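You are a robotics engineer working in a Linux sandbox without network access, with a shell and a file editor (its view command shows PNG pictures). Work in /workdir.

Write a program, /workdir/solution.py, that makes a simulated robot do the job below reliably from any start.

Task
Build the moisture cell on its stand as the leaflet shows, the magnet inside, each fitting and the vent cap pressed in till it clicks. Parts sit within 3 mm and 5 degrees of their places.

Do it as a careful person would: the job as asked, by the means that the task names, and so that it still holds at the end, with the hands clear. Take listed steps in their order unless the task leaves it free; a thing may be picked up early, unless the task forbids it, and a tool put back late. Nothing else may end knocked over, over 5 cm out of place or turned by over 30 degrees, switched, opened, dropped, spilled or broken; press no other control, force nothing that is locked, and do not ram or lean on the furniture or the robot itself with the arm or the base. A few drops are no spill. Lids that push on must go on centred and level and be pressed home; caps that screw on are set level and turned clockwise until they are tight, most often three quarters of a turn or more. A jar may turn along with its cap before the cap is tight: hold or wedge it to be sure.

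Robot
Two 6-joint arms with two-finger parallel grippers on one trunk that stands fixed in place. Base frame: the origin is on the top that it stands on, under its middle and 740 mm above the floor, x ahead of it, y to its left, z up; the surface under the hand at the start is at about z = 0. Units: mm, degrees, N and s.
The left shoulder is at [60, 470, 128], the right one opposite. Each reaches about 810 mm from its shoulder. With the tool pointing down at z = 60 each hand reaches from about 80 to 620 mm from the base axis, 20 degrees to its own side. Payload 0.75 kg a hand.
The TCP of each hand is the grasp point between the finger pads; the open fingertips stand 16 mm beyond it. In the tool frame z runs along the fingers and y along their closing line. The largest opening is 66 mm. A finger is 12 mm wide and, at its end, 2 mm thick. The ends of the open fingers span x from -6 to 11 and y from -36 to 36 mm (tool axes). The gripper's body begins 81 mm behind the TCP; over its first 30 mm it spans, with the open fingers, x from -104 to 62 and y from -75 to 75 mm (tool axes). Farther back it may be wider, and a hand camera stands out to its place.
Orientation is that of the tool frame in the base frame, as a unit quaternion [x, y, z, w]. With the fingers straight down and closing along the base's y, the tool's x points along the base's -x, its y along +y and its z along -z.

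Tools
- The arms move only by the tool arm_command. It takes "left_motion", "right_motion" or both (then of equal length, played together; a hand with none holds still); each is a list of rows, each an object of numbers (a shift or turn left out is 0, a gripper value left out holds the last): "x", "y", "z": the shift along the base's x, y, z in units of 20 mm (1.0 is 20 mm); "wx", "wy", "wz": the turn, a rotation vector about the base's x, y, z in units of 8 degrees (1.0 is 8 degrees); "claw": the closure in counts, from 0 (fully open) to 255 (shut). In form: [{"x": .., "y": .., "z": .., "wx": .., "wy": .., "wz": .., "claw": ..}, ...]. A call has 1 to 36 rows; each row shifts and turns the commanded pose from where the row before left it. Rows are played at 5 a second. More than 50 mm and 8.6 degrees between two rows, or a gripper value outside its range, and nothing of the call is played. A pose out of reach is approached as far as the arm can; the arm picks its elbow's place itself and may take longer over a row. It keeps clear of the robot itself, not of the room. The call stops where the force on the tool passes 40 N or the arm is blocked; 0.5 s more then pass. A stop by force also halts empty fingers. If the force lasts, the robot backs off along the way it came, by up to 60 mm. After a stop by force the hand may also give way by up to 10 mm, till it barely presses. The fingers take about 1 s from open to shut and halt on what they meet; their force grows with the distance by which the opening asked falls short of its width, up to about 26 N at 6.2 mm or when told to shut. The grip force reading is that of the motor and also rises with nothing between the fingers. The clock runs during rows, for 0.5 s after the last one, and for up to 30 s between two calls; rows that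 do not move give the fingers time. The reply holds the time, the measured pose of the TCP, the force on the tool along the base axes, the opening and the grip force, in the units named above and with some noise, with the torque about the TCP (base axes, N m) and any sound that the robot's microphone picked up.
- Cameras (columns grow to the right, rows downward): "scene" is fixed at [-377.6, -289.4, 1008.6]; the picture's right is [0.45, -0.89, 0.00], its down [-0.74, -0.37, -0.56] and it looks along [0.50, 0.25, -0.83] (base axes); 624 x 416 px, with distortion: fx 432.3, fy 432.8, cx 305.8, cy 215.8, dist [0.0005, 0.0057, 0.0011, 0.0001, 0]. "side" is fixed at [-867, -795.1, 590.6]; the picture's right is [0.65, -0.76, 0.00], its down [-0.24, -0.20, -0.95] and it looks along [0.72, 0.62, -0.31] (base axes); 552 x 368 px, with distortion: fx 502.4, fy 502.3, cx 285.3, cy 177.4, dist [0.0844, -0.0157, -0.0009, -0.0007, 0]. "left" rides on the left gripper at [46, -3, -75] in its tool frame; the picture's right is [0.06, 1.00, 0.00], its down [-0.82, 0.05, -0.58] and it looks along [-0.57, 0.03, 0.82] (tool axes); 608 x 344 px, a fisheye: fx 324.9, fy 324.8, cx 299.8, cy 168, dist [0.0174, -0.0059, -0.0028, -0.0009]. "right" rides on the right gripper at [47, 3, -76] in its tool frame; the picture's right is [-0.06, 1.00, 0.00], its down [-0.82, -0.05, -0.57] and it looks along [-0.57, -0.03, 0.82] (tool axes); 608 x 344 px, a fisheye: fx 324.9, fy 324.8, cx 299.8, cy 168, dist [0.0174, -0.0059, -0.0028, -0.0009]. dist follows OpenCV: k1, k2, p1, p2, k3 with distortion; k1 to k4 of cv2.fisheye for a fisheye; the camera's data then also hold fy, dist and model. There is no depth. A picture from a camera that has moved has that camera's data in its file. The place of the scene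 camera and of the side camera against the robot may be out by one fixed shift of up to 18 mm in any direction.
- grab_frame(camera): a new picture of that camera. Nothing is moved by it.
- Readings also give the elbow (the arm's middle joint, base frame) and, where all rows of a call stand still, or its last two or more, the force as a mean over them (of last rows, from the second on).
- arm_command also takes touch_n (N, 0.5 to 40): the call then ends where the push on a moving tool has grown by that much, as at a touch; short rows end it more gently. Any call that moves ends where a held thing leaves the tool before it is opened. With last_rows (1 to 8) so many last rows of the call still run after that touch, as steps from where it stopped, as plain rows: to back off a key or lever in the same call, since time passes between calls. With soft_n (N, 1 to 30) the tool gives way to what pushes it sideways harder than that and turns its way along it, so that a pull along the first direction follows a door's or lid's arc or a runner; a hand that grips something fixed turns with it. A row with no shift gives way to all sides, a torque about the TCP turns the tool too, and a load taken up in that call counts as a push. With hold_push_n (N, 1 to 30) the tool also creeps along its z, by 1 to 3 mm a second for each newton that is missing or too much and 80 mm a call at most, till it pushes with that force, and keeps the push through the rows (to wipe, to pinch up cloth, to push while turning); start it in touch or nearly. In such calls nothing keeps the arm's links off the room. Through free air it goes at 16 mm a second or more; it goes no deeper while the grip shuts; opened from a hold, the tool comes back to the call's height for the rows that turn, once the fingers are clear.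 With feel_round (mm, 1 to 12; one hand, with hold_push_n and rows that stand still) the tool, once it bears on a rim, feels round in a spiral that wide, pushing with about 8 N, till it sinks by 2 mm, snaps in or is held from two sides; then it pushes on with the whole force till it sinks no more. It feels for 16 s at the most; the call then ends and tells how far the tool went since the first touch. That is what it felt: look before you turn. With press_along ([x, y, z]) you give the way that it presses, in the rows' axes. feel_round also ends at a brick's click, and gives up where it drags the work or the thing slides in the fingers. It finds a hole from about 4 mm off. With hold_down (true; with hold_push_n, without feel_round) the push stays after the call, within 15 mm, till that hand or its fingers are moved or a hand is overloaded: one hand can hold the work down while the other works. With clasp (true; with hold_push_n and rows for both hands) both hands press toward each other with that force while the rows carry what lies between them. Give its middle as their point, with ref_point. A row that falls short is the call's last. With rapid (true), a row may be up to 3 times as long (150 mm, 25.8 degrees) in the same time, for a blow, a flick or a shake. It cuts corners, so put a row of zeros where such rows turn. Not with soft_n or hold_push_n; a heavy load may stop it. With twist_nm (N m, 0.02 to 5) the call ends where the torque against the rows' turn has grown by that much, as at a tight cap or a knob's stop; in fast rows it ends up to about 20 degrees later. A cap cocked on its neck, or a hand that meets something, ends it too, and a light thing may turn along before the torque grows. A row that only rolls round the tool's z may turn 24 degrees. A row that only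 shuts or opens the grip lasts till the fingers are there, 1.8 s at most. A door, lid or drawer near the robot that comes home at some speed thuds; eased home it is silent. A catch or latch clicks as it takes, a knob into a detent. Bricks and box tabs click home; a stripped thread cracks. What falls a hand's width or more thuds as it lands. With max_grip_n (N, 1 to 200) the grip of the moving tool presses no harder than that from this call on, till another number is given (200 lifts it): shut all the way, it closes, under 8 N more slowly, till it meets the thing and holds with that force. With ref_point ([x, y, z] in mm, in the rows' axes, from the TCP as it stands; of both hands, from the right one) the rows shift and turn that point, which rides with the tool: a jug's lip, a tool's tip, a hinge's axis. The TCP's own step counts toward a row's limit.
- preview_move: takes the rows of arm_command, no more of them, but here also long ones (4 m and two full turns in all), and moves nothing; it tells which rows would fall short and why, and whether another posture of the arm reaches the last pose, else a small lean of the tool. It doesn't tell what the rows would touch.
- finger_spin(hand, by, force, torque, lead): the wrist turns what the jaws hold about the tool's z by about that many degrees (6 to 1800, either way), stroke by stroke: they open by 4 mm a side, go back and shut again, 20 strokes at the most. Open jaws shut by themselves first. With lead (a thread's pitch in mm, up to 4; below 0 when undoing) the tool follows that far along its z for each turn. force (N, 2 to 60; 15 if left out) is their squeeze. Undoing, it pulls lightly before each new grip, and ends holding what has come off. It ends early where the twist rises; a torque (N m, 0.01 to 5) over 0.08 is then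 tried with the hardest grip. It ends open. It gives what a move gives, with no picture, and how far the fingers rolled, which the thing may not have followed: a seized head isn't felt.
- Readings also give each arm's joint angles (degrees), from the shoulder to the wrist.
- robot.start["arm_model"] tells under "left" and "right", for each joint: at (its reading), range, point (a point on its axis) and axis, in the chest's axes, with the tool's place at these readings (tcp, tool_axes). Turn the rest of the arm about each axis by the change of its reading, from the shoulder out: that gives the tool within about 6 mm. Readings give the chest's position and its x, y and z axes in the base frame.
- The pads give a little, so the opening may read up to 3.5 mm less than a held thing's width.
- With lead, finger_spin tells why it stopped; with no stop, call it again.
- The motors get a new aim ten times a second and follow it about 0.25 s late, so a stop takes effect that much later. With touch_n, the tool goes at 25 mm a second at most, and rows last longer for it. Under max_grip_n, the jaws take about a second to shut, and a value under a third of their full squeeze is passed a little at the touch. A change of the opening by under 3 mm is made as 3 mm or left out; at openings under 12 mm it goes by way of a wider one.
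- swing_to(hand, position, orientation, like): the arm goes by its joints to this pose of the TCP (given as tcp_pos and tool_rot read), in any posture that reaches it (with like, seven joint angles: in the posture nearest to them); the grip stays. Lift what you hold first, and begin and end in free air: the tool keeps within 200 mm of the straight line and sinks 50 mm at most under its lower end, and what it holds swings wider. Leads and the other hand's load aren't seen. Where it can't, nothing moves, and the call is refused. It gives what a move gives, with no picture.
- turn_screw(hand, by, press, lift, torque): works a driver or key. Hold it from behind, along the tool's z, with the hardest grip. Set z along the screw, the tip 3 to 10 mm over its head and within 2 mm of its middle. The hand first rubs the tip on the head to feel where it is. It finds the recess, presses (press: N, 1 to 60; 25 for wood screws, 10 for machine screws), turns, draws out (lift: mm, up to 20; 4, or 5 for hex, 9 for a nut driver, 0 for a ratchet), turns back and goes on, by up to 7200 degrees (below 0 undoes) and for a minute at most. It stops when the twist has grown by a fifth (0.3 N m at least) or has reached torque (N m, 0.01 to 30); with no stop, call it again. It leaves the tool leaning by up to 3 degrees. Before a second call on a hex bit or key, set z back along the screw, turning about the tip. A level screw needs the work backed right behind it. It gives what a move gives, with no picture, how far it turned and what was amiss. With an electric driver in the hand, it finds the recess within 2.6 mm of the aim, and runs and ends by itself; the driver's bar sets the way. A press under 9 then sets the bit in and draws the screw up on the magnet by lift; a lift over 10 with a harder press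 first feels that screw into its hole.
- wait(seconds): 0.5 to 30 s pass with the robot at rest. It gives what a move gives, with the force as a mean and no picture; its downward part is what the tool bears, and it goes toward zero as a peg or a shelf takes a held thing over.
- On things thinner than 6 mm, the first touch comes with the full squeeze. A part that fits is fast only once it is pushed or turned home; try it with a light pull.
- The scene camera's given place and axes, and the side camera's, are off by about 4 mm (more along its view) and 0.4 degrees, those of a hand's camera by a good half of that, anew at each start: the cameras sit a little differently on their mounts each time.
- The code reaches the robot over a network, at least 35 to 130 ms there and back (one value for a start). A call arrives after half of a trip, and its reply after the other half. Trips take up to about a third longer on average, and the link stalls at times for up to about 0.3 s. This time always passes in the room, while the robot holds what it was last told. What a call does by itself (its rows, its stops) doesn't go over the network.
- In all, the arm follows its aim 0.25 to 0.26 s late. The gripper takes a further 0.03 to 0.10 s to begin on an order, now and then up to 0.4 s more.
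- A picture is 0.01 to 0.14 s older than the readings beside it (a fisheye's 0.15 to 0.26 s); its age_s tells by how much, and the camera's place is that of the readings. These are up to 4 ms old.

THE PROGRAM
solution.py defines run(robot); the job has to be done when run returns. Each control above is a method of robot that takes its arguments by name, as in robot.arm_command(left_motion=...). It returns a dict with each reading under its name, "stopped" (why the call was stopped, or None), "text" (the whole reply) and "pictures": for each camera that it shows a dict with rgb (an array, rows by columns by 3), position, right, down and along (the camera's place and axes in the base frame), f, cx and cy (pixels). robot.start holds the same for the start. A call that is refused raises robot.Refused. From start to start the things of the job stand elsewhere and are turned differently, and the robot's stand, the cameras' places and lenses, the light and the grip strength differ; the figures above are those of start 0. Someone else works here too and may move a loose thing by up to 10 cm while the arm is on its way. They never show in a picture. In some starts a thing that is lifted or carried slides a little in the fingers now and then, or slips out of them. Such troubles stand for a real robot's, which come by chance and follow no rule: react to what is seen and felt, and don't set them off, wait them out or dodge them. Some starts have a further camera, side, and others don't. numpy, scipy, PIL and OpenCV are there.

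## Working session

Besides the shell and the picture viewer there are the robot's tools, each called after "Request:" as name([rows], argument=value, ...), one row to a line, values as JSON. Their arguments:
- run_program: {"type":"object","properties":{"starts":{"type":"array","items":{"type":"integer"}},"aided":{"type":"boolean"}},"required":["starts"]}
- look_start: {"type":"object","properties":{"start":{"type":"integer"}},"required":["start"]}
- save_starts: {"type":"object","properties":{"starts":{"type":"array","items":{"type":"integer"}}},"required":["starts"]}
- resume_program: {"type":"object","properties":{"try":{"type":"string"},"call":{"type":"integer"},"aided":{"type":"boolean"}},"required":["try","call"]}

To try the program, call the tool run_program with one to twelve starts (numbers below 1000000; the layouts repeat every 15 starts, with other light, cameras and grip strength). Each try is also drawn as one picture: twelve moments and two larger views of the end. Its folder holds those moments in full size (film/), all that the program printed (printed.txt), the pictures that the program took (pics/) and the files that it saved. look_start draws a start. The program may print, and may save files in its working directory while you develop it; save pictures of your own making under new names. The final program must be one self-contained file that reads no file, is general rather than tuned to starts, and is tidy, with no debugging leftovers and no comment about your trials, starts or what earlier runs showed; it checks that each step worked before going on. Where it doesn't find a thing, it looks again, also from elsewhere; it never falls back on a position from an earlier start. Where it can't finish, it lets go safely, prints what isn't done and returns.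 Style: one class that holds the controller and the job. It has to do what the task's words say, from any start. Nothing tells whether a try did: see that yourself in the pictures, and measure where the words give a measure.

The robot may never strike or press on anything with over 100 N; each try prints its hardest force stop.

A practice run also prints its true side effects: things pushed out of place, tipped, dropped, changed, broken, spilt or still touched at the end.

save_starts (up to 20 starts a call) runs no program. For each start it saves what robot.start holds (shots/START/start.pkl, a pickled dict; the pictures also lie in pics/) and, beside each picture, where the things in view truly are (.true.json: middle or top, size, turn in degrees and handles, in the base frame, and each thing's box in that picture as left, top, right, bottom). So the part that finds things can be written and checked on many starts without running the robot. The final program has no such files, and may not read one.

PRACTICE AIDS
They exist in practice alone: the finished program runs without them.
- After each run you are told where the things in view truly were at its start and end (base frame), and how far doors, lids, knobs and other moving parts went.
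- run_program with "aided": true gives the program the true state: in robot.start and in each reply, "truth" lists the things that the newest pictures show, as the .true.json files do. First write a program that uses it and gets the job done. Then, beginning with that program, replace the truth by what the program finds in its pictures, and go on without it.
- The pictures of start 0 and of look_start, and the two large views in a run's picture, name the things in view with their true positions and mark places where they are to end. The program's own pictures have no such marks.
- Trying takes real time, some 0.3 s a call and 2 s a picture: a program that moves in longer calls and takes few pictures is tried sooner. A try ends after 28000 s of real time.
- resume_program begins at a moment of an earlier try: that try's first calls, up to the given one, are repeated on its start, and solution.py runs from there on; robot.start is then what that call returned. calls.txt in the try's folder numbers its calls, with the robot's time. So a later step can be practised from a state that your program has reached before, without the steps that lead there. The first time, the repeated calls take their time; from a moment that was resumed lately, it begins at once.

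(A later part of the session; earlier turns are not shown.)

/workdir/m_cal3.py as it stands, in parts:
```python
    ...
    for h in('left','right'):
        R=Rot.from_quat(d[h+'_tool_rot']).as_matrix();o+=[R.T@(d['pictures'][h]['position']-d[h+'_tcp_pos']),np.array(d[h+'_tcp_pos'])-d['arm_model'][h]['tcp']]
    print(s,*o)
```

View /workdir/v/m.png

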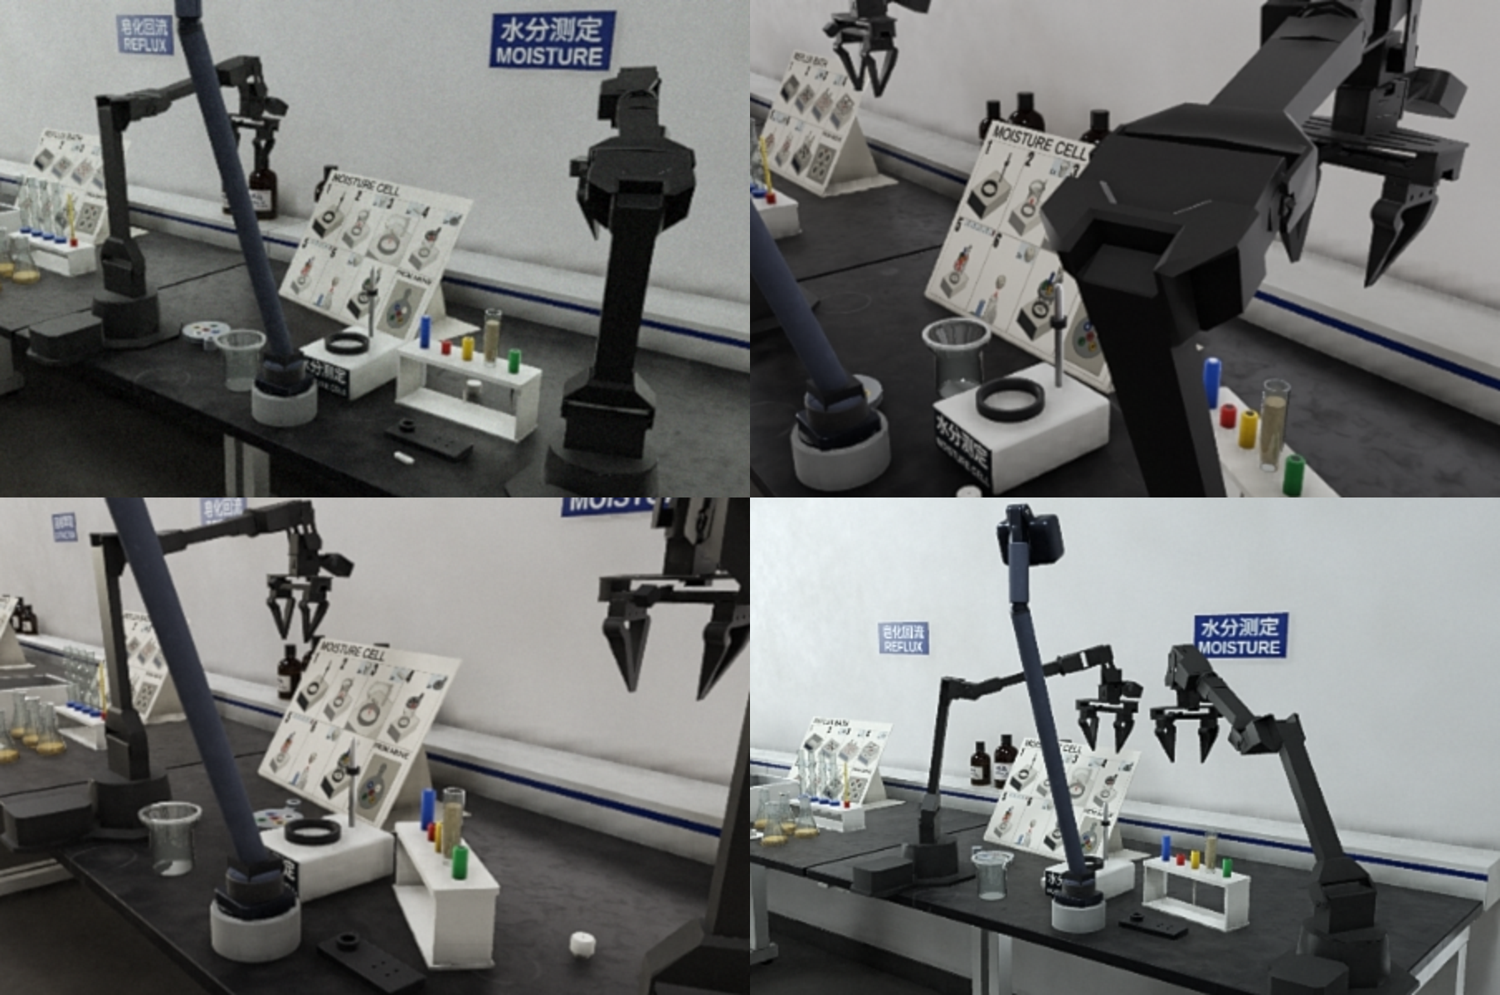

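```bash
mkdir -p /workdir/src; cd /workdir/src
cat > a_geom.py <<'E'
"""Builds the moisture cell: vessel, magnet, lid, five fittings and vent cap.

Poses are 4 x 4 matrices in the base frame; units are mm, degrees and N.
"""
from types import SimpleNamespace

import cv2
import numpy as np
from scipy.ndimage import map_coordinates
from scipy.optimize import least_squares
from scipy.spatial.transform import Rotation

UP = np.array([0.0, 0.0, 1.0])


# ---------------------------------------------------------------- poses

def turn(vector):
    """Rotation matrix of a rotation vector in degrees."""
    return cv2.Rodrigues(np.radians(np.asarray(vector, float)))[0]


def turn_of(rotation):
    """Rotation vector, in degrees, of a rotation matrix."""
    return Rotation.from_matrix(rotation).as_rotvec(degrees=True)


def about_z(angle):
    c, s = np.cos(np.radians(angle)), np.sin(np.radians(angle))
    return np.array([[c, -s, 0], [s, c, 0], [0, 0, 1]])


def about_y(angle):
    c, s = np.cos(np.radians(angle)), np.sin(np.radians(angle))
    return np.array([[c, 0, s], [0, 1, 0], [-s, 0, c]])


def frame(place=(0, 0, 0), rotation=np.eye(3)):
    pose = np.eye(4)
    pose[:3, :3], pose[:3, 3] = rotation, place
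    return pose


def upright(place, yaw=0.0):
    return frame(place, about_z(yaw))


def tool_at(place, heading, lean):
    """Tool pose whose fingers point down, leaning forward along a heading."""
    return frame(place, about_z(heading) @ about_y(180 - lean))


def inverse(pose):
    return frame(-pose[:3, :3].T @ pose[:3, 3], pose[:3, :3].T)


def apply(pose, points):
    return np.asarray(points, float) @ pose[:3, :3].T + pose[:3, 3]


def shifted(pose, shift):
    return frame(pose[:3, 3] + shift, pose[:3, :3])


def nudged(pose, twist):
    """The pose after a shift and a turn, both given in its own axes."""
    return pose @ frame(twist[:3], turn(twist[3:6]))


def twist_between(start, end):
    step = inverse(start) @ end
    return np.r_[step[:3, 3], turn_of(step[:3, :3])]


def unit(vectors):
    vectors = np.asarray(vectors, float)
    return vectors / (np.linalg.norm(vectors, axis=-1, keepdims=True) + 1e-12)


def length(vector):
    return float(np.linalg.norm(vector))


def bearing(vector):
    return float(np.degrees(np.arctan2(vector[1], vector[0])))


def wrapped(angle):
    return (angle + 180) % 360 - 180


def tilt_of(pose):
    return float(np.degrees(np.arccos(np.clip(pose[2, 2], -1, 1))))


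def eased(count):
    """Fractions of a way that starts and ends gently."""
    return (1 - np.cos(np.pi * np.arange(1, count + 1) / count)) / 2


# ---------------------------------------------------------------- arms

JOINTS = [0, 1, 3, 4, 5, 6]
FRICTION = np.array([0.33, 0.5, 0.5, 0.22, 0.2, 0.3])
CAMERA_IN_TOOL = {
    'left': frame((47.05, -2.8, -75.7), turn((-28.1, -26.45, 83.62))),
    'right': frame((47.05, 2.8, -75.7), turn((-26.85, -28.5, 90.2))),
}


def make_arm(side, start):
    """The measures and the state of one arm."""
    model = start['arm_model'][side]
    shoulder, elbow, wrist = (np.array(model['point'][j], float) for j in (1, 3, 5))
    upper = elbow - shoulder
    outward = upper @ about_z(model['at'][0])[:, 0]
    limits = np.array(model['range'], float)[JOINTS]
    return SimpleNamespace(
        side=side, shoulder=shoulder + UP * start['chest position'][2],
        upper=length(upper), fore=length(wrist - elbow), hand=length(model['tcp'] - wrist),
        bend=np.degrees(np.arctan2(outward, upper[2])) - model['at'][1],
        low=limits[:, 0], high=limits[:, 1],
        offsets=np.zeros(6), shift=np.zeros(3), mount=np.zeros(6), sightings=[],
        read=None, joints=None, opening=None, aim=None, lag=np.zeros(6), way=np.zeros(6),
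        load=None, grasp=None)


def links(arm, q):
    """Elbow, wrist and tool pose at the joint angles q."""
    waist = about_z(q[0])
    elbow = arm.shoulder + arm.upper * (waist @ about_y(q[1] + arm.bend))[:, 2]
    fore = waist @ about_y(q[1] + q[2])
    wrist = elbow + arm.fore * fore[:, 2]
    tool = fore @ about_z(q[3]) @ about_y(q[4]) @ about_z(q[5])
    return elbow, wrist, frame(wrist + arm.hand * tool[:, 2], tool)


def forward(arm, q):
    return links(arm, q)[2]


def backward(arm, pose, bent=1):
    """Joint angles for a tool pose, elbow up; None where it is out of reach."""
    wrist = pose[:3, 3] - arm.hand * pose[:3, 2] - arm.shoulder
    span = length(wrist)
    if not 60 < span < arm.upper + arm.fore - 0.5:
        return None
    slope = np.degrees(np.arccos(wrist[2] / span))
    at_shoulder, at_wrist = (
        np.degrees(np.arccos((span ** 2 + a ** 2 - b ** 2) / (2 * span * a)))
        for a, b in ((arm.upper, arm.fore), (arm.fore, arm.upper)))
    waist, lift = bearing(wrist), slope - at_shoulder - arm.bend
    rest = (about_z(waist) @ about_y(slope + at_wrist)).T @ pose[:3, :3]
    roll = bearing(bent * rest[:2, 2])
    pitch = bent * np.degrees(np.arccos(np.clip(rest[2, 2], -1, 1)))
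    spin = bearing((about_z(roll) @ about_y(pitch)).T @ rest[:, 0])
    return np.array([waist, lift, slope + at_wrist - lift, roll, pitch, spin])


def true_pose(arm, q):
    """Where the tool really is when the joints read q."""
    return shifted(forward(arm, q + arm.offsets), arm.shift)


def joints_for(arm, pose, spare=3.0):
    """Joint readings that put the tool truly at the pose; None outside their ranges."""
    q = backward(arm, shifted(pose, -arm.shift))
    if q is None:
        return None
    q = q - arm.offsets
    inside = np.all(q > arm.low + spare) and np.all(q < arm.high - spare)
    return q if inside and q[4] > 8 and q[2] > 24 else None


def corrected(arm, q, pose):
    """A pose reported by the robot, with the arm's known errors taken out."""
    return true_pose(arm, q) @ inverse(forward(arm, q)) @ pose


E
cat > b_vision.py <<'E'
# ---------------------------------------------------------------- cameras

GREY, COLOUR = 0, 1


def make_view(picture):
    """A picture with its camera's data and the layers in which edges are sought."""
    u, _, vt = np.linalg.svd(np.array([picture[k] for k in ('right', 'down', 'along')], float).T)
    rgb = np.asarray(picture['rgb'], np.float32)
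    layers = [cv2.GaussianBlur(a, (0, 0), 0.6) for a in (rgb.mean(2), np.ptp(rgb, axis=2))]
    return SimpleNamespace(
        pose=frame(picture['position'], u @ vt), rgb=rgb, layers=np.array(layers),
        focal=np.array([picture['f'], picture.get('fy', picture['f'])], float),
        middle=np.array([picture['cx'], picture['cy']], float),
        dist=np.array(picture.get('dist', np.zeros(5)), float),
        fisheye=picture.get('model') == 'fisheye', free=np.ones(rgb.shape[:2], np.uint8))


def project(view, points):
    """Pixels of points given in the base frame."""
    q = (np.asarray(points, float) - view.pose[:3, 3]) @ view.pose[:3, :3]
    k = view.dist
    if view.fisheye:
        r = np.hypot(q[..., 0], q[..., 1]) + 1e-9
        t = np.minimum(np.arctan2(r, q[..., 2]), 1.45)
        t2 = t * t
        flat = q[..., :2] * (t * (1 + t2 * (k[0] + t2 * (k[1] + t2 * (k[2] + t2 * k[3])))) / r)[..., None]
    else:
        flat = np.clip(q[..., :2] / np.maximum(q[..., 2:], 1.0), -1.2, 1.2)
        r2 = (flat ** 2).sum(-1, keepdims=True)
        flat = flat * (1 + r2 * (k[0] + r2 * k[1]))
    return flat * view.focal + view.middle


def ray(view, pixel):
    """Unit direction, in the base frame, in which a pixel looks."""
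    flat = (np.asarray(pixel, float) - view.middle) / view.focal
    bent = np.linalg.norm(flat, axis=-1, keepdims=True) + 1e-9
    t, k = bent, view.dist
    for _ in range(6):
        t2 = t * t
        t = bent / (1 + t2 * (k[0] + t2 * (k[1] + view.fisheye * t2 * (k[2] + t2 * k[3]))))
    t = t if view.fisheye else np.arctan(t)
    return np.concatenate([flat / bent * np.sin(t), np.cos(t)], -1) @ view.pose[:3, :3].T


def at_height(view, pixel, z):
    """The point at height z that a pixel shows."""
    way = ray(view, pixel)
    return view.pose[:3, 3] + way * (z - view.pose[2, 3]) / np.minimum(way[..., 2:], -1e-3)


def pick(image, pixels):
    """Values of an image at the nearest pixels."""
    at = np.rint(pixels).astype(int)
    return image[np.clip(at[..., 1], 0, image.shape[0] - 1), np.clip(at[..., 0], 0, image.shape[1] - 1)]


def shown(view, pixels):
    """Which pixels lie in the picture and are not behind the fingers."""
    size = np.array(view.free.shape[::-1])
    return np.all((pixels > 2) & (pixels < size - 3), -1) & (pick(view.free, pixels) > 0)


def hide(view, points, margin=4):
    """Marks as hidden what lies behind the convex body with these corners."""
    hull = cv2.convexHull(np.rint(project(view, points)).astype(np.int32))
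    cv2.fillConvexPoly(view.free, hull, 0)
    if margin:
        cv2.polylines(view.free, [hull], True, 0, 2 * margin)


# ---------------------------------------------------------------- outlines
# An outline is an array with one row a point: its place, the way from the bright
# side to the dark side, the way along the edge, and the layer that shows the edge.

def outline(places, normals, tangents, layer=GREY):
    places, normals, tangents = np.broadcast_arrays(places, normals, tangents)
    return np.c_[places, normals, tangents, np.full(len(places), layer)]


def edge(start, end, normal, count, layer=GREY):
    start, end = np.array(start, float), np.array(end, float)
    places = start + (end - start) * np.linspace(0.08, 0.92, count)[:, None]
    return outline(places, np.array(normal, float), unit(end - start), layer)


def rim(middle, radius, eye, part, count, sign=1, share=0.85, layer=GREY):
    """The 'near' or the 'far' arc of a level circle, or 'all' of it; sign 1 is bright inside."""
    away = eye[:2] - middle[:2]
    half = np.arccos(min(1.0, radius / (length(away) + 1e-9)))
    offset, span = {'near': (0, half * share), 'far': (np.pi, (np.pi - half) * share),
                    'all': (0, np.pi * (1 - 1 / count))}[part]
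    angles = np.arctan2(away[1], away[0]) + offset + np.linspace(-span, span, count)
    radial = np.c_[np.cos(angles), np.sin(angles), np.zeros(count)]
    return outline(np.array(middle) + radius * radial, sign * radial, np.cross(UP, radial), layer)


def flanks(foot, radius, height, eye, count, sign=1, layer=GREY):
    """The two straight edges of an upright cylinder."""
    away = eye[:2] - foot[:2]
    half = np.degrees(np.arccos(min(1.0, radius / (length(away) + 1e-9))))
    radials = [about_z(bearing(away) + s * half)[:, 0] for s in (-1, 1)]
    return np.vstack([edge(foot + radius * r, foot + radius * r + UP * height, sign * r, count, layer)
                      for r in radials])


def box_outline(low, high, rounding, eye, count):
    """The outer edges of a bright box with rounded edges."""
    bounds = np.array([low, high], float) + [[rounding], [-rounding]]
    parts = []
    for along in range(3):
        i, j = (k for k in range(3) if k != along)
        for si, sj in ((0, 0), (0, 1), (1, 0), (1, 1)):
            faces = [(eye[k] - bounds[s, k]) * (2 * s - 1) > 0 for k, s in ((i, si), (j, sj))]
            if faces[0] != faces[1]:
                ends = bounds.copy()
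                ends[:, i], ends[:, j] = bounds[si, i], bounds[sj, j]
                normal = unit(np.cross(ends[1] - ends[0], ends[0] - eye))
                normal *= np.sign(normal @ (ends[0] - bounds.mean(0)))
                parts.append(edge(*(ends + rounding * normal), normal, count))
    return np.vstack(parts)


def drawn(view, shape, pose):
    """A shape's outline in a view: its rows, their pixels and their normals in the picture."""
    rows = shape(apply(inverse(pose), view.pose[:3, 3]))
    pixels, across, along = project(view, apply(pose, [
        rows[:, :3], rows[:, :3] + 0.1 * rows[:, 3:6], rows[:, :3] + 0.1 * rows[:, 6:9]]))
    normals = unit((along - pixels)[:, ::-1] * [-1, 1])
    normals *= np.where(((across - pixels) * normals).sum(1) < 0, -1, 1)[:, None]
    return rows, pixels, normals


def trace(view, shape, pose, reach, contrast):
    """Finds the edges within reach pixels of a shape's outline."""
    rows, pixels, normals = drawn(view, shape, pose)
    steps = np.arange(-reach - 0.5, reach + 0.51, 0.25)
    probes = pixels[:, None] + steps[:, None] * normals[:, None]
    layer = np.broadcast_to(rows[:, 9:], probes.shape[:2])
    values = map_coordinates(view.layers, [layer, probes[..., 1], probes[..., 0]], order=1, mode='nearest')
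    fall = values[:, :-4] - values[:, 4:]
    best, peak = fall.argmax(1), fall.max(1)
    weights = np.clip(fall - 0.6 * peak[:, None], 0, None) * (abs(np.arange(fall.shape[1]) - best[:, None]) <= 6)
    offsets = (weights * steps[2:-2]).sum(1) / (weights.sum(1) + 1e-9)
    offsets -= 0.2 * (rows[:, 9] == GREY)       # bright areas bleed a little into dark ones
    visible = shown(view, pixels)
    good = visible & (peak > contrast) & (best > 0) & (best < fall.shape[1] - 1)
    return SimpleNamespace(view=view, points=rows[good, :3], normals=normals[good], visible=visible.sum(),
                           pixels=(pixels + offsets[:, None] * normals)[good], total=len(rows))


def fit(views, shape, guess, spread, reaches=(6, 4, 2, 2), contrast=10, prior=None):
    """Fits a shape's pose to the edges in some views.

    spread holds the expected error of the prior pose, as shifts and turns in its own axes.
    The result tells the pose, how much of the outline is in sight and how much of that matches.
    """
    prior = guess if prior is None else prior
    spread = np.maximum(np.array(spread, float), 1e-3)
    twist = twist_between(prior, guess)

    def misses(traces, twist):
        pose = nudged(prior, twist)
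        return np.concatenate([((project(t.view, apply(pose, t.points)) - t.pixels) * t.normals).sum(1)
                               for t in traces])

    for reach in reaches:
        traces = [trace(v, shape, nudged(prior, twist), reach, contrast) for v in views]
        for width in (reach / 2, reach / 4, reach / 5):
            miss = misses(traces, twist)
            slopes = np.array([(misses(traces, twist + 0.01 * e) - miss) / 0.01 for e in np.eye(6)])
            weighted = slopes / (1 + (miss / width) ** 2)
            twist = twist - np.linalg.solve(weighted @ slopes.T + np.diag(spread ** -2),
                                            weighted @ miss + twist / spread ** 2)
    visible = sum(t.visible for t in traces)
    return SimpleNamespace(pose=nudged(prior, twist), sight=visible / sum(t.total for t in traces),
                           match=(abs(misses(traces, twist)) < 0.8).sum() / max(visible, 8))


def slopes_of(layer, blur, floor):
    """Directions in which a layer darkens, of length near 1 wherever it clearly does."""
    down, right = np.gradient(cv2.GaussianBlur(layer, (0, 0), blur))
    return -np.dstack([right, down]) / (np.hypot(right, down) + floor)[..., None]


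def align(view, shape, guesses, reach, step=2):
    """Slides the outline of each guess over the picture; gives the best guess, moved to its best place."""
    slopes = np.array([slopes_of(layer, step, 4) * view.free[..., None] for layer in view.layers])
    slopes[:, [0, -1]] = slopes[:, :, [0, -1]] = 0
    steps = np.arange(-reach, reach + 1, step)
    moves = np.dstack(np.meshgrid(steps, steps)).reshape(-1, 2)
    best = (-np.inf,)
    for guess in guesses:
        rows, pixels, normals = drawn(view, shape, guess)
        at = np.rint(pixels).astype(int) + moves[:, None]
        found = slopes[rows[:, 9].astype(int), np.clip(at[..., 1], 0, slopes.shape[1] - 1),
                       np.clip(at[..., 0], 0, slopes.shape[2] - 1)]
        scores = (found * normals).sum(2).mean(1)
        if scores.max() > best[0]:
            best = (scores.max(), guess, apply(guess, rows[:, :3].mean(0)), moves[scores.argmax()])
    _, guess, middle, move = best
    eye = view.pose[:3, 3]
    swing = turn(np.degrees(np.cross(unit(middle - eye), ray(view, project(view, middle) + move))))
    return frame(eye + swing @ (guess[:3, 3] - eye), swing @ guess[:3, :3])


BENCH = (-90.0, 520.0, -560.0, 600.0)


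def circles(view, z, radii, count, scale=2.0):
    """Middles of the best matches of level circles at height z; a negative radius is dark inside."""
    xs, ys = np.arange(*BENCH[:2], scale), np.arange(*BENCH[2:], scale)
    plane = np.dstack([*np.meshgrid(xs, ys), np.full((len(ys), len(xs)), z)])
    pixels = project(view, plane).astype(np.float32)
    slopes = slopes_of(cv2.remap(view.layers[GREY], pixels, None, cv2.INTER_LINEAR), 0.9, 8)
    slopes *= shown(view, pixels)[..., None]
    half = int(max(map(abs, radii)) / scale) + 3
    grid = scale * np.dstack(np.meshgrid(*[np.arange(-half, half + 1)] * 2))
    ring = sum(np.sign(r) * np.exp(-((np.linalg.norm(grid, axis=2) - abs(r)) / scale) ** 2) for r in radii)
    kernel = unit(grid) * (ring / abs(ring).sum())[..., None]
    scores = sum(cv2.filter2D(slopes[..., k], -1, kernel[..., k]) for k in (0, 1))
    middles = []
    for _ in range(count):
        row, column = np.unravel_index(scores.argmax(), scores.shape)
        if scores[row, column] > 0.15:
            middles.append(plane[row, column])
        cv2.circle(scores, (int(column), int(row)), half // 2, 0, -1)
    return middles


E
cat > c_things.py <<'E'
# ---------------------------------------------------------------- the things
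# The stand's frame lies on the bench under the middle of its ring, x toward the rod.

STAND_LOW, STAND_HIGH = (-65, -60, 1), (95, 60, 60)
ROD_X, ROD_TOP = 68.0, 187.0


def point(x, y, z):
    return np.array([x, y, z], float)


def stand_shape(eye):
    return np.vstack([
        box_outline(STAND_LOW, STAND_HIGH, 5, eye, 14),
        rim(UP * 74, 38, eye, 'far', 24, -1), rim(UP * 60, 38, eye, 'near', 24, -1),
        rim(UP * 60, 31, eye, 'far', 16, 1, 0.65), rim(UP * 71, 31, eye, 'near', 16, 1, 0.65),
        rim(point(ROD_X, 0, 136.5), 10, eye, 'near', 8, -1, 0.7),
        flanks(point(ROD_X, 0, 62), 5, 23, eye, 6, -1)])


def finger_shape(opening):
    """The edges of both fingers as the hand's camera sees them, in the tool's frame."""
    parts = []
    for s in (-1, 1):
        near, far, back, inner = (point(x, s * (y + opening / 2), z) for x, y, z in (
            (7.2, 0, 18.0), (-3.1, -0.1, 17.7), (12.9, 16, -14), (-18, 4, -24)))
        parts += [edge(near, back, (-1, -s, -1), 14), edge(near, far, (0, s, -1), 6),
                  edge(far, inner, (1, s, 0), 14)]
    return lambda eye: np.vstack(parts)


def finger_body(opening, side):
    """Points on the edges of one finger, in the tool's frame."""
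    levels = np.array([16, 11, 5, -2, -10, -20, -30, -42, -60, -80], float)
    x0, x1, thick = (np.interp(-levels, [-16, 14, 42, 80], v) for v in (
        (-4, -15, -23, -23), (8, 13, 20, 20), (2, 17, 30, 30)))
    return np.vstack([np.c_[x, side * (opening / 2 + y), levels]
                      for x in (x0, (x0 + x1) / 2, x1) for y in (0 * thick, thick)])


def grid_points(xs, ys, zs):
    return np.stack(np.meshgrid(xs, ys, zs), -1).reshape(-1, 3).astype(float)


HAND_BODY = np.vstack([
    grid_points((-40, -15, 10, 36, 62), np.linspace(-75, 75, 7), (-81, -111)),
    grid_points((-104, -82, -61), (-35, 0, 35), (-81, -115, -150)),
    grid_points((-40, 0, 45), (-45, 0, 45), (-140, -170, -200, -230)),
    grid_points((40, 60), (-12, 12), (-68,))])


# ---------------------------------------------------------------- room
# An obstacle is a function that gives the distances of points from its surface.

def block(pose, low, high):
    middle, half = np.add(low, high) / 2, np.subtract(high, low) / 2
    into = inverse(pose)

    def distance(points):
        out = abs(apply(into, points) - middle) - half
        return np.linalg.norm(np.maximum(out, 0), axis=-1) + np.minimum(out.max(-1), 0)
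    return distance


def post(pose, radius, bottom, top):
    into = inverse(pose)

    def distance(points):
        p = apply(into, points)
        side, ends = np.hypot(p[:, 0], p[:, 1]) - radius, np.maximum(bottom - p[:, 2], p[:, 2] - top)
        return np.hypot(np.maximum(side, 0), np.maximum(ends, 0)) + np.minimum(np.maximum(side, ends), 0)
    return distance


def bar(start, end, radius):
    start, way = np.array(start, float), np.subtract(end, start)

    def distance(points):
        share = np.clip((points - start) @ way / (way @ way), 0, 1)
        return np.linalg.norm(points - start - share[:, None] * way, axis=1) - radius
    return distance


def arm_obstacles(arm):
    elbow, wrist, _ = links(arm, arm.joints + arm.offsets)
    tool = true_pose(arm, arm.joints)
    return [bar(arm.shoulder, elbow, 60), bar(elbow, wrist, 50), bar(wrist, apply(tool, UP * -100), 55),
            block(tool, (-104, -75, -150), (62, 75, -75)), block(tool, (-20, -55, -80), (20, 55, 16))]


E
cat > d_control.py <<'E'
class CellBuilder:
    """Controls the two arms and does the job."""

    def __init__(self, robot):
        self.robot = robot
        self.arms = {side: make_arm(side, robot.start) for side in ('left', 'right')}
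        self.things = {}
        self.reply = None
        self.note(robot.start)
        for arm in self.arms.values():
            arm.aim = arm.read.copy()
            reported = make_view(robot.start['pictures'][arm.side]).pose
            arm.eye_shift = reported[:3, 3] - (arm.read @ CAMERA_IN_TOOL[arm.side])[:3, 3]

    # ------------------------------------------------------------ readings

    def note(self, reply):
        """Takes over the readings of a reply."""
        self.reply = reply
        for side, arm in self.arms.items():
            arm.read = frame(reply[side + '_tcp_pos'], Rotation.from_quat(reply[side + '_tool_rot']).as_matrix())
            angles = np.array(reply[side + '_joint angles'], float)[JOINTS]
            exact = backward(arm, arm.read, 1 if angles[4] > 0 else -1)
            arm.joints = exact if exact is not None and abs(exact - angles).max() < 2 else angles
            arm.opening = reply[side + '_opening']

    def where(self, arm):
        """The true pose of an arm's tool."""
        return corrected(arm, arm.joints, arm.read)

    def other(self, arm):
        return self.arms['left' if arm.side == 'right' else 'right']

    def look(self, arm):
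        """A new view from an arm's camera."""
        view = make_view(self.robot.grab_frame(camera=arm.side)['pictures'][arm.side])
        view.joints, view.reported = arm.joints, shifted(view.pose, -arm.eye_shift)
        view.pose = nudged(corrected(arm, view.joints, view.reported), arm.mount)
        for side in (-1, 1):
            hide(view, apply(self.where(arm), finger_body(arm.opening, side)), 8)
        return view

    # ------------------------------------------------------------ motion

    def play(self, arm, aims, rest=1, claw=None, **options):
        """Leads the commanded pose through the aims; tells whether all rows were played."""
        rows, last = [], arm.aim
        for aim in aims:
            shift, spin = aim[:3, 3] - last[:3, 3], turn_of(aim[:3, :3] @ last[:3, :3].T)
            count = int(max(length(shift) / 48, length(spin) / 8.4)) + 1
            values = np.r_[shift / 20, spin / 8] / count
            rows += [dict(zip(('x', 'y', 'z', 'wx', 'wy', 'wz'), map(float, values))) for _ in range(count)]
            last = aim
        rows += [{'x': 0.0} for _ in range(rest)]
        if claw is not None:
            rows[0]['claw'] = claw
        arm.aim = last
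        for first in range(0, len(rows), 36):
            self.note(self.robot.arm_command(**{arm.side + '_motion': rows[first:first + 36]}, **options))
            if self.reply['stopped']:
                arm.aim, arm.way = forward(arm, arm.joints + arm.lag), np.zeros(6)
                return False
        return True

    def follow(self, arm, path, learn=True, **options):
        """Moves through joint readings, each commanded ahead by the joint's sag and friction."""
        aims, last = [], arm.joints
        for q in path:
            arm.way = np.where(abs(q - last) > 0.03, np.sign(q - last), arm.way)
            aims.append(forward(arm, q + arm.lag + FRICTION * arm.way))
            last = q
        done = self.play(arm, aims, **options)
        if done and learn:
            arm.lag = arm.lag + np.clip(path[-1] - arm.joints, -2, 2)
        return done

    def line(self, arm, start, end, step):
        """Joint readings along a straight way of the tool; None if it leaves the arm's reach."""
        twist = twist_between(start, end)
        count = int(1.57 * max(length(twist[:3]) / step, length(twist[3:]) / min(step / 3, 7))) + 2
        path = [joints_for(arm, nudged(start, share * twist), 1.0) for share in eased(count)]
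        if any(q is None for q in path) or abs(np.diff(path, axis=0)).max() > 60:
            return None
        return path

    def move(self, arm, pose, step=15, **options):
        """Moves the tool along a straight line, by at most step mm a row."""
        path = self.line(arm, self.where(arm), pose, step)
        return path is not None and self.follow(arm, path, **options)

    def settle(self, arm, pose, within=0.5, tries=6):
        """Brings the tool exactly to a pose that it is near to."""
        goal = joints_for(arm, pose, 0.5)
        for _ in range(tries):
            miss = twist_between(pose, self.where(arm))
            if goal is None or (length(miss[:3]) < within and length(miss[3:]) < within):
                break
            off = abs(goal - arm.joints) > within * np.array([0.06, 0.06, 0.08, 0.2, 0.15, 0.4])
            lag = backward(arm, arm.aim) - arm.joints
            way = np.sign(goal - arm.joints)
            ahead = way * np.maximum(way * lag, way * (arm.lag + 0.6 * FRICTION * way))
            aim = np.where(off, goal + ahead, arm.joints + lag)
            self.dev_settle(arm, goal, lag, miss)
            arm.way = np.where(off, way, arm.way)
            self.play(arm, [forward(arm, aim)], rest=1)
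        return length(twist_between(pose, self.where(arm))[:3])

    def open_to(self, arm, opening, **options):
        """Sets the fingers' opening; 0 grips with the full force."""
        self.play(arm, [], rest=4, claw=int(round(255 * (1 - min(opening, 66) / 66))), **options)

E
cat > /workdir/build.py <<'E'
import sys,glob
parts=sorted(glob.glob('/workdir/src/[a-y]_*.py'))
src=''.join(open(p).read() for p in parts)
open('/workdir/core.py','w').write(src)
if len(sys.argv)>1:
    src+=''.join('\n'+open('/workdir/exp/'+a+'.py').read() for a in sys.argv[1:])
open('/workdir/solution.py','w').write(src)
compile(src,'solution.py','exec')
E
mkdir -p /workdir/exp; cat > /workdir/exp/e1.py <<'E'
import pickle,time
np.set_printoptions(precision=2,suppress=True,linewidth=170)
LOG=[]
def dev_settle(self,arm,goal,lag,miss): print('   err',goal-arm.joints,'lag-sag',lag-arm.lag,'miss',miss[:3])
CellBuilder.dev_settle=dev_settle
def run(robot):
    b=CellBuilder(robot);rng=np.random.default_rng(1)
    a=b.arms['right']
    for k in range(40):
        while True:
            T=tool_at((rng.uniform(100,330),rng.uniform(-330,50),rng.uniform(260,330)),rng.uniform(0,130),rng.uniform(0,45))
            q=joints_for(a,T,10)
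            if q is not None: break
        q0=a.joints;n=int(abs(q-q0).max()/5)+4
        b.follow(a,[q0+(q-q0)*s for s in eased(n)])
        LOG.append((a.aim,a.read,a.joints,a.way,q))
        print('far',twist_between(T,b.where(a)),b.reply['stopped'])
        T=shifted(T,UP*-30)
        b.move(a,T,8);LOG.append((a.aim,a.read,a.joints,a.way,joints_for(a,T)))
        print('down',twist_between(T,b.where(a)))
        if k<8:
            print('settled',b.settle(a,T,.4))
            T=shifted(T,rng.normal(size=3)*1.5)
            print('settled2',b.settle(a,T,.4))
    pickle.dump(LOG,open('mot.pkl','wb'))
E
cd /workdir; python3 build.py e1; python3 -c "
from core import *
import pickle
for s in (0,3,7):
  d=pickle.load(open(f'shots/{s}/start.pkl','rb'))
  class R: start=d
  b=CellBuilder(R)
  for h,a in b.arms.items(): print(a.upper,a.fore,a.hand,a.bend,(a.joints-np.array(d[h+'_joint angles'])[JOINTS]).round(2),a.eye_shift.round(2),twist_between(a.read,forward(a,a.joints)).round(3))
"
```

```text
305.8859101037509 300.02679880304026 199.84246295519878 11.221663919458198 [ 0.37 -0.08 -0.01  0.22 -0.07  0.49] [0.33 0.05 0.38] [ 0.  0. -0.  0.  0. -0.]
305.8655587018584 300.0428969330885 199.7355000995066 11.22320257117937 [ 0.05  0.04 -0.05 -0.04 -0.04 -0.02] [-1.51 -0.11 -0.32] [0. 0. 0. 0. 0. 0.]
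305.9279326900373 299.92482391426023 199.73106919054933 11.23395220081815 [ 0.63 -0.06  0.01 -0.21 -0.02  0.59] [0.28 0.05 1.56] [0. 0. 0. 0. 0. 0.]
305.92852106333595 300.04907931870076 199.82104493771422 11.225305735687217 [ 0.01 -0.1   0.03 -0.03 -0.12  0.1 ] [ 1.84 -0.26 -0.34] [-0.  0.  0.  0. -0.  0.]
305.84025241946165 300.0601439711712 199.73817862391758 11.21618767224224 [-0.17  0.04 -0.11  0.22  0.02  0.17] [ 0.03 -0.34  0.68] [-0.  0.  0.  0.  0.  0.]
305.8753504288961 299.9430112538047 199.74418639850322 11.241623149366465 [-0.04 -0.07  0.04  0.02 -0.03 -0.07] [ 0.55 -0.83 -0.41] [ 0.  0. -0.  0.  0. -0.]
```

Request:
run_program(starts=[1])

```text
start 1: the program ran to its end; ended at 356 s after 176 calls; force stops 0; side effects: none; picture: runs/007_start1/film.png
truly, at the start (base frame, mm): titration vessel middle [162.0, 133.0, 43.0], turned -59.0 degrees; cell lid middle [39.0, 287.0, 14.0], turned 179.0 degrees; stirring magnet middle [-3.0, -192.0, 4.0], turned 91.0 degrees; septum stopper middle [169.0, -194.0, 96.0], turned 82.0 degrees; dosing tip middle [153.0, -306.0, 78.0], turned 82.0 degrees; drain tip middle [163.0, -231.0, 72.0], turned 82.0 degrees; platinum electrode middle [174.0, -157.0, 85.0], turned 82.0 degrees; drying tube middle [158.0, -269.0, 128.0], turned 82.0 degrees; vent cap middle [246.0, -259.0, 12.0], turned 63.0 degrees; fitting holder middle [163.0, -231.0, 46.0], turned -98.0 degrees; leaflet middle [451.0, 220.0, 133.0], turned -70.0 degrees; small parts holder middle [60.0, -225.0, 11.0], turned -90.0 degrees; bottle cap middle [725.0, 507.0, 227.0], turned -93.0 degrees
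truly, at the end (base frame, mm): titration vessel middle [162.0, 133.0, 43.0], turned -59.0 degrees; cell lid middle [39.0, 287.0, 14.0], turned 179.0 degrees; stirring magnet middle [-3.0, -192.0, 4.0], turned 91.0 degrees; septum stopper middle [169.0, -194.0, 96.0], turned 82.0 degrees; dosing tip middle [153.0, -306.0, 78.0], turned 82.0 degrees; drain tip middle [163.0, -231.0, 72.0], turned 82.0 degrees; platinum electrode middle [174.0, -157.0, 85.0], turned 82.0 degrees; drying tube middle [158.0, -269.0, 128.0], turned 82.0 degrees; vent cap middle [246.0, -259.0, 12.0], turned 63.0 degrees; fitting holder middle [163.0, -231.0, 46.0], turned -98.0 degrees; small parts holder middle [60.0, -225.0, 11.0], turned -90.0 degrees; leaflet middle [451.0, 220.0, 133.0], turned -70.0 degrees; bottle cap middle [725.0, 507.0, 227.0], turned -93.0 degrees
88 -0.29 -0.93 -0.25] None
down [ 2.1   3.56  1.95 -0.01  0.22  0.3 ]
far [ 0.59  0.19 -4.87 -0.88 -0.55 -0.53] None
down [-0.58 -3.13 -0.2   0.6  -0.12  0.26]
far [-0.23  2.26  6.53 -0.87  1.04  0.3 ] None
down [ 1.71  0.42  0.24 -0.34  0.06  0.31]
far [ 0.58 -1.19 -0.07 -0.17  0.63  0.02] None
down [-0.64  1.3   1.69  0.17 -0.04  0.19]
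far [ 0.36 -0.05 -5.09  0.54 -0.15 -0.73] None
down [-0.4   0.53  1.24  0.17 -0.53  0.22]
far [-2.21  2.1   3.24  0.54 -0.45 -0.19] None
down [ 0.43  1.18  0.44 -0.24 -0.11 -0.05]
far [-2.09 -2.77  5.3   0.81  0.24  0.53] None
down [ 2.2   6.44  1.91 -0.08  0.53 -0.2 ]
far [ 4.6  -1.93 -3.92 -0.8  -1.38 -0.31] None
down [-2.56 -2.08  2.53  0.55  0.38  0.58]
far [-0.21  2.83  1.77 -0.91  0.29 -0.16] None
down [-0.58 -1.14  0.31 -0.43  0.07 -0.07]
far [ 0.6  -0.17  1.31  0.28 -0.17  0.09] None
down [-0.69 -1.06 -0.22  0.38  0.09  0.16]
far [ 0.5   0.16 -2.82 -0.37 -0.61 -0.29] None
down [-0.05  1.09  1.21 -0.06 -0.24  0.36]
far [-1.65  0.39 -2.51 -0.76 -0.17 -0.31] None
down [ 2.65 -0.88 -0.3   0.03 -0.06  0.12]
far [-0.29  0.19  1.9  -0.76  0.12  0.01] None
down [ 1.03 -1.04  1.98  0.13  0.19 -0.03]
far [-0.45  1.1  -4.87 -0.67 -1.37 -0.26] None
down [ 0.02 -0.8   2.99  0.17  0.31  0.23]
far [ 1.78  3.82  3.66 -0.36  0.86  0.08] None
down [ 1.22 -1.78  4.34 -0.57  0.37 -0.12]
far [-4.06 -0.09 -8.12 -1.19 -1.68  0.62] None
down [-0.75 -0.15  1.25  0.34  0.26  0.46]
far [-0.74 -1.    0.86 -0.51  0.09 -0.16] None
down [ 0.57  0.47 -0.49  0.11 -0.24 -0.4 ]
far [ 1.04  2.14 -2.65 -0.74 -0.4   0.4 ] None
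down [ 0.77 -1.96 -0.02  0.26  0.36  0.13]
far [-2.98 -0.44 -0.31 -0.28 -0.15 -0.18] None
down [ 0.08  0.69  2.85 -0.14  0.31 -0.19]
far [-1.02  1.47  1.93  0.06 -0.68  0.13] None
down [ 0.59 -0.68  1.44 -0.24  0.21 -0.09]
far [ 3.14  1.31 -5.58  0.34 -0.    0.14] None
down [-2.56 -2.35  4.34 -0.22 -0.13  0.31]
far [-0.81 -0.74 -4.43 -0.05 -1.6  -0.06] None
down [ 2.29 -1.46 -1.32  0.05  0.16  0.08]
far [ 0.22 -1.76 -0.54 -0.67 -0.19  0.18] None
down [ 2.2  -2.47 -0.46 -0.03  0.26 -0.06]
far [-4.92  2.37  3.47  0.48  0.01  0.45] None
down [ 0.1  -1.33  1.75 -0.04  0.12  0.34]
far [-0.42  4.49  2.92 -0.07 -0.37 -0.5 ] None
down [ 0.14 -2.69 -0.39  0.03  0.39 -0.09]
far [ 0.64  1.03 -6.33  0.17  0.09 -0.25] None
down [-1.49  0.68 -2.42  0.01 -0.06 -0.22]
far [-1.62  5.9   8.54  0.08 -0.33  0.29] None
down [-2.03  1.7   3.86  0.14  0.15 -0.38]
far [-0.93 -2.81 -7.35 -0.1  -0.98  0.12] None
down [ 0.76  0.97  1.1  -0.37  0.16  0.49]
```

```bash
cd /workdir; head -70 runs/007_start1/printed.txt | cut -c1-150; python3 - <<'E'
from core import *
import pickle
np.set_printoptions(precision=2,suppress=True,linewidth=170)
d=pickle.load(open('shots/3/start.pkl','rb'));m=d['arm_model']['left'];print(m['at'],d['left_joint angles'],m['tcp'],d['left_tcp_pos'],m['point'][1])
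d=pickle.load(open('shots/1/start.pkl','rb'));a=make_arm('right',d)
L=pickle.load(open('runs/007_start1/mot.pkl','rb'))
X=[[] for _ in range(6)];Y=[]
for aim,read,q,way,goal in L:
    lag=backward(a,aim)-q;Y.append(lag);e,w,T=links(a,q);p=T[:3,3]
    ax=[UP,about_z(q[0])[:,1],about_z(q[0])[:,1],unit(w-e),(about_z(q[0])@about_y(q[1]+q[2])@about_z(q[3]))[:,1],T[:3,2]]
    pv=[a.shoulder,a.shoulder,e,w,w,w]
    for j in range(6):
        g=lambda c:np.cross(c-pv[j],-UP)@ax[j]/300
        X[j].append([1,way[j],g(e) if j<2 else 0,g(w) if j<3 else 0,g(w+T[:3,2]*100)-g(w),g(w+T[:3,0]*100)-g(w)])
Y=np.array(Y)
for j in range(6):
    A=np.array(X[j]);x=np.linalg.solve(A.T@A+1e-3*np.eye(6),A.T@Y[:,j]);r=Y[:,j]-A@x
    print(j,x,'sd',Y[:,j].std().round(2),r.std().round(2),r[::2].std().round(2),r[1::2].std().round(2))
E
```

```text
far [ 0.65 -1.7  10.44 -1.38  0.04  0.29] None
down [ 2.29 -0.64  5.09 -0.71  0.59  0.15]
   err [ 0.11 -0.61  0.05  0.04 -0.4   0.07] lag-sag [ 0.33 -0.5   0.5  -0.22 -0.2  -0.3 ] miss [ 2.29 -0.64  5.09]
   err [-0.17  0.16 -0.12  0.46  0.26  0.08] lag-sag [ 0.16 -0.34  0.38  0.2   0.06 -0.29] miss [-0.37 -0.25 -0.54]
   err [-0.15  0.27  0.2  -0.02 -0.02  0.3 ] lag-sag [-0.34  0.57 -0.1   0.18  0.1  -0.07] miss [-1.81  1.06 -3.27]
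   err [ 0.12 -0.08  1.22 -0.19 -0.89  0.01] lag-sag [-0.23  0.49  1.52  0.01 -0.77  0.19] miss [-0.66  0.14 -5.62]
   err [ 0.13  0.05 -0.35  0.19  0.29 -0.15] lag-sag [ 0.33 -0.25  1.16  0.06 -0.48  0.03] miss [ 1.62 -1.28  1.13]
   err [-0.12  0.21  1.05  0.23 -0.69 -0.13] lag-sag [ 0.21  0.51  0.75  0.37 -0.57  0.05] miss [-1.48  0.81 -7.06]
settled 3.1750059006307336
   err [-0.21 -0.06  0.25 -0.31  0.35 -0.12] lag-sag [-0.3   0.54  1.03  0.04 -0.34  0.14] miss [-3.6   0.38 -0.38]
   err [-0.09  0.01 -0.35  0.23 -0.25 -0.1 ] lag-sag [-0.39 -0.29  0.67  0.1  -0.13  0.16] miss [1.4  1.3  1.88]
   err [-0.    0.01  0.64  0.12 -0.18 -0.18] lag-sag [-0.39 -0.29  0.34  0.25 -0.31  0.08] miss [-0.86 -0.75 -3.33]
   err [ 0.07  0.06  0.38 -0.24  0.06 -0.04] lag-sag [-0.33 -0.24  0.72  0.01 -0.25 -0.22] miss [-1.3  -0.55 -2.6 ]
   err [ 0.05  0.09 -0.32 -0.01 -0.25  0.08] lag-sag [ 0.25  0.39  0.4  -0.14 -0.13 -0.1 ] miss [1.51 1.08 0.72]
   err [ 0.05 -0.09  0.31  0.1   0.21  0.21] lag-sag [ 0.3   0.3   0.01 -0.03  0.08  0.03] miss [-0.44 -1.72 -0.86]
settled2 0.9629854655536628
far [ 2.37  0.77 -9.06  1.31 -1.34 -0.39] None
down [ 0.01  0.29  3.05 -0.54  0.16 -0.01]
   err [ 0.16 -0.26 -0.39 -0.38  0.18  0.27] lag-sag [ 0.33  0.5   0.5   0.22 -0.2  -0.3 ] miss [0.01 0.29 3.05]
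   err [ 0.16  0.15 -0.01 -0.06 -0.27  0.37] lag-sag [ 0.49 -0.15 -0.31 -0.19 -0.15  0.55] miss [ 1.15  0.39 -0.67]
   err [-0.23  0.03  0.17  0.31 -0.13 -0.46] lag-sag [ 0.26  0.33 -0.13  0.18 -0.28  0.09] miss [ 0.06  0.01 -0.9 ]
   err [-0.11  0.03  0.11  0.06  0.15 -0.44] lag-sag [-0.31  0.37  0.41  0.24 -0.13 -0.62] miss [-0.83 -0.19 -0.66]
   err [-0.22 -0.13  0.13  0.04 -0.3  -0.16] lag-sag [-0.53  0.24  0.54  0.21 -0.18 -0.77] miss [-0.04  0.87 -0.04]
   err [-0.33  0.01  0.14  0.17 -0.33 -0.17] lag-sag [-0.86 -0.29  0.69  0.35 -0.51 -0.79] miss [ 0.23  1.14 -0.63]
settled 0.6684170004199095
   err [-0.11  0.2  -0.31  0.16  0.62 -0.21] lag-sag [-0.82 -0.02  0.51  0.47 -0.11 -0.89] miss [-0.4  -0.57  0.77]
   err [ 0.25  0.1   0.06 -0.08 -0.3   0.45] lag-sag [-0.58  0.4  -0.24  0.39 -0.18 -0.44] miss [ 1.05  0.04 -0.85]
   err [-0.6  -0.14  0.04 -0.02 -0.04 -0.26] lag-sag [-0.4   0.26  0.34  0.45 -0.22 -0.08] miss [-1.23  1.95  0.68]
   err [-0.25  0.22  0.03 -0.05  0.05 -0.35] lag-sag [-0.65 -0.08  0.36  0.43 -0.13 -0.53] miss [-0.51  1.22 -0.96]
   err [ 0.11  0.17 -0.04 -0.12  0.02 -0.09] lag-sag [-0.55  0.47  0.29  0.35 -0.16 -0.62] miss [ 0.23  0.25 -0.53]
   err [-0.03 -0.17  0.18  0.34  0.01  0.08] lag-sag [ 0.16  0.3  -0.12  0.21 -0.17 -0.45] miss [-0.19 -1.38 -0.21]
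settled2 1.8790297361489943
far [ 1.52  1.27 -1.69 -0.35 -0.97 -0.54] None
down [-0.54  0.39 -0.19  0.12  0.08  0.41]
   err [ 0.03 -0.18  0.26 -0.04 -0.19 -0.34] lag-sag [-0.33  0.5   0.5   0.22 -0.2   0.3 ] miss [-0.54  0.39 -0.19]
   err [-0.04  0.08 -0.03  0.03  0.12 -0.14] lag-sag [ 0.15 -0.22  0.47  0.29 -0.08 -0.32] miss [-0.14  0.31 -0.34]
   err [ 0.09  0.09 -0.18 -0.11  0.13  0.21] lag-sag [-0.11  0.39  0.32  0.15  0.25  0.03] miss [ 0.59 -0.44  0.5 ]
   err [ 0.04 -0.26  0.15  0.08 -0.41  0.27] lag-sag [ 0.24  0.13 -0.15 -0.06 -0.17  0.45] miss [ 0.02 -0.69  0.64]
   err [-0.06 -0.15  0.16  0.21 -0.2  -0.23] lag-sag [ 0.17 -0.45  0.46  0.08 -0.36  0.22] miss [-0.66  0.05 -0.11]
   err [-0.07  0.28  0.05  0.21  0.24 -0.12] lag-sag [-0.26 -0.17  0.51  0.34 -0.13 -0.3 ] miss [-1.54  0.39 -1.68]
settled 1.1898719865068492
   err [ 0.01  0.66 -0.83 -0.07  0.3   0.09] lag-sag [-0.31  0.59  0.25  0.25  0.21 -0.03] miss [ 2.39 -2.49  0.51]
   err [ 0.17 -0.02  0.01 -0.22 -0.4   0.33] lag-sag [-0.15  0.57 -0.29  0.1  -0.19  0.21] miss [ 0.67 -1.59  0.34]
   err [-0.17 -0.23  0.09  0.12 -0.34  0.17] lag-sag [ 0.03  0.36 -0.21 -0.01 -0.53  0.38] miss [0.64 0.07 0.36]
   err [-0.19  0.16  0.11  0.12  0.33 -0.27] lag-sag [-0.38 -0.14  0.41  0.25 -0.2   0.11] miss [-1.09  1.65 -1.61]
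   err [-0.11  0.15  0.12 -0.   -0.19  0.06] lag-sag [-0.49  0.45  0.53  0.25 -0.07 -0.12] miss [-0.27 -0.12 -1.44]
   err [-0.06  0.23 -0.2   0.03  0.09  0.11] lag-sag [-0.56  0.69  0.33  0.28 -0.03 -0.07] miss [ 0.46 -0.48 -0.37]
settled2 1.9917857226649833
far [-1.14 -0.36  2.85  0.06  0.01  0.03] None
down [-2.09  0.14  6.1   0.06  0.74 -0.04]
   err [ 0.22 -1.04  0.61 -0.26 -0.27  0.19] lag-sag [-0.33 -0.5   0.5   0.22 -0.2   0.3 ] miss [-2.09  0.14  6.1 ]
   err [ 0.17  0.38 -0.47 -0.15  0.21  0.09] lag-sag [ 0.36 -0.12  0.03 -0.28  0.01  0.39] miss [ 0.55 -1.28 -0.89]
   err [-0.15  0.61 -0.89  0.36  0.59 -0.01] lag-sag [ 0.22  0.91 -1.19  0.07  0.71  0.29] miss [ 0.91 -0.4  -0.84]
   err [-0.18  0.42  0.5   0.12 -0.54 -0.04] lag-sag [-0.38  1.32 -0.69  0.25  0.17  0.26] miss [ 1.49  0.26 -6.25]
   err [-0.16  0.39 -1.13  0.13  0.78 -0.09] lag-sag [-0.54  1.72 -0.83  0.38  0.66  0.21] miss [0.98 0.72 2.28]
   err [ 0.22 -0.63  0.4  -0.23 -0.64 -0.12] lag-sag [-0.32  1.09 -0.43  0.16  0.03  0.18] miss [ 0.   -0.96  3.51]
settled 1.1749990780550887
   err [ 0.03  1.07 -1.26  0.19  0.48 -0.12] lag-sag [ 0.06  0.05 -0.1   0.08  0.22  0.03] miss [ 2.31 -2.13 -3.  ]
   err [-0.1   0.73 -0.02 -0.14 -0.28 -0.15] lag-sag [ 0.09  1.03 -0.32 -0.   -0.06 -0.  ] miss [ 2.32  0.16 -6.42]
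   err [-0.1   0.32 -0.16 -0.09  0.69 -0.17] lag-sag [-0.3   1.36 -0.46 -0.22  0.57 -0.02] miss [-1.02  1.56 -2.07]
   err [-0.12 -0.47  0.63  0.35 -0.74  0.07] lag-sag [-0.41  0.88  0.17  0.13 -0.17 -0.11] miss [ 0.29 -0.24  0.89]
   err [ 0.12 -0.04  0.2  -0.07  0.04  0.18] lag-sag [-0.29 -0.34  0.5   0.06 -0.13  0.  ] miss [-0.96 -0.5  -0.67]
   err [ 0.04  0.17 -0.14  0.01  0.27  0.12] lag-sag [ 0.24 -0.17  0.36  0.14  0.1   0.3 ] miss [-0.5  -0.29 -0.73]
settled2 1.2657117076136928
far [-0.42 -1.13 -4.28 -0.3  -0.85 -0.07] None
down [-0.26 -0.87  0.13 -0.15  0.33 -0.21]
   err [ 0.27  0.12 -0.07 -0.41  0.02  0.47] lag-sag [-0.33 -0.5   0.5   0.22 -0.2   0.3 ] miss [-0.26 -0.87  0.13]
   err [ 0.05  0.17  0.04  0.03  0.08 -0.38] lag-sag [ 0.25  0.47 -0.26 -0.1  -0.14 -0.08] miss [-0.94 -0.37 -1.32]
   err [-0.13 -0.15  0.2   0.38 -0.5  -0.21] lag-sag [ 0.12  0.32  0.5   0.24 -0.38 -0.39] miss [ 0.03 -0.83 -0.22]
   err [-0.09 -0.06  0.1  -0.04 -0.2   0.18] lag-sag [-0.29 -0.36  0.59  0.2  -0.58 -0.2 ] miss [ 0.79  0.23 -0.23]
[-0.32, -19.03, 0.0, 91.06, 0.1, 109.02, -0.31] [-0.3, -19.0, 0.0, 91.1, 0.1, 109.0, -0.3] [300.3, 471.0, 195.9] [300.1, 471.0, 323.8] [60.0, 470.0, 0.0]
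0 [0.29 0.32 0.   0.   0.   0.  ] sd 0.53 0.42 0.39 0.45
1 [ 2.9   0.5   2.57 -3.47  0.18 -1.16] sd 0.63 0.32 0.33 0.29
2 [-1.95  0.47  0.    1.88  0.1   2.22] sd 0.7 0.47 0.57 0.35
3 [-0.36  0.17  0.    0.    1.43 -1.2 ] sd 0.44 0.25 0.24 0.25
4 [-0.8   0.08  0.    0.   -1.2  -3.84] sd 0.55 0.46 0.47 0.44
5 [ 0.4   0.07  0.    0.    0.   15.71] sd 0.42 0.4 0.36 0.43
```

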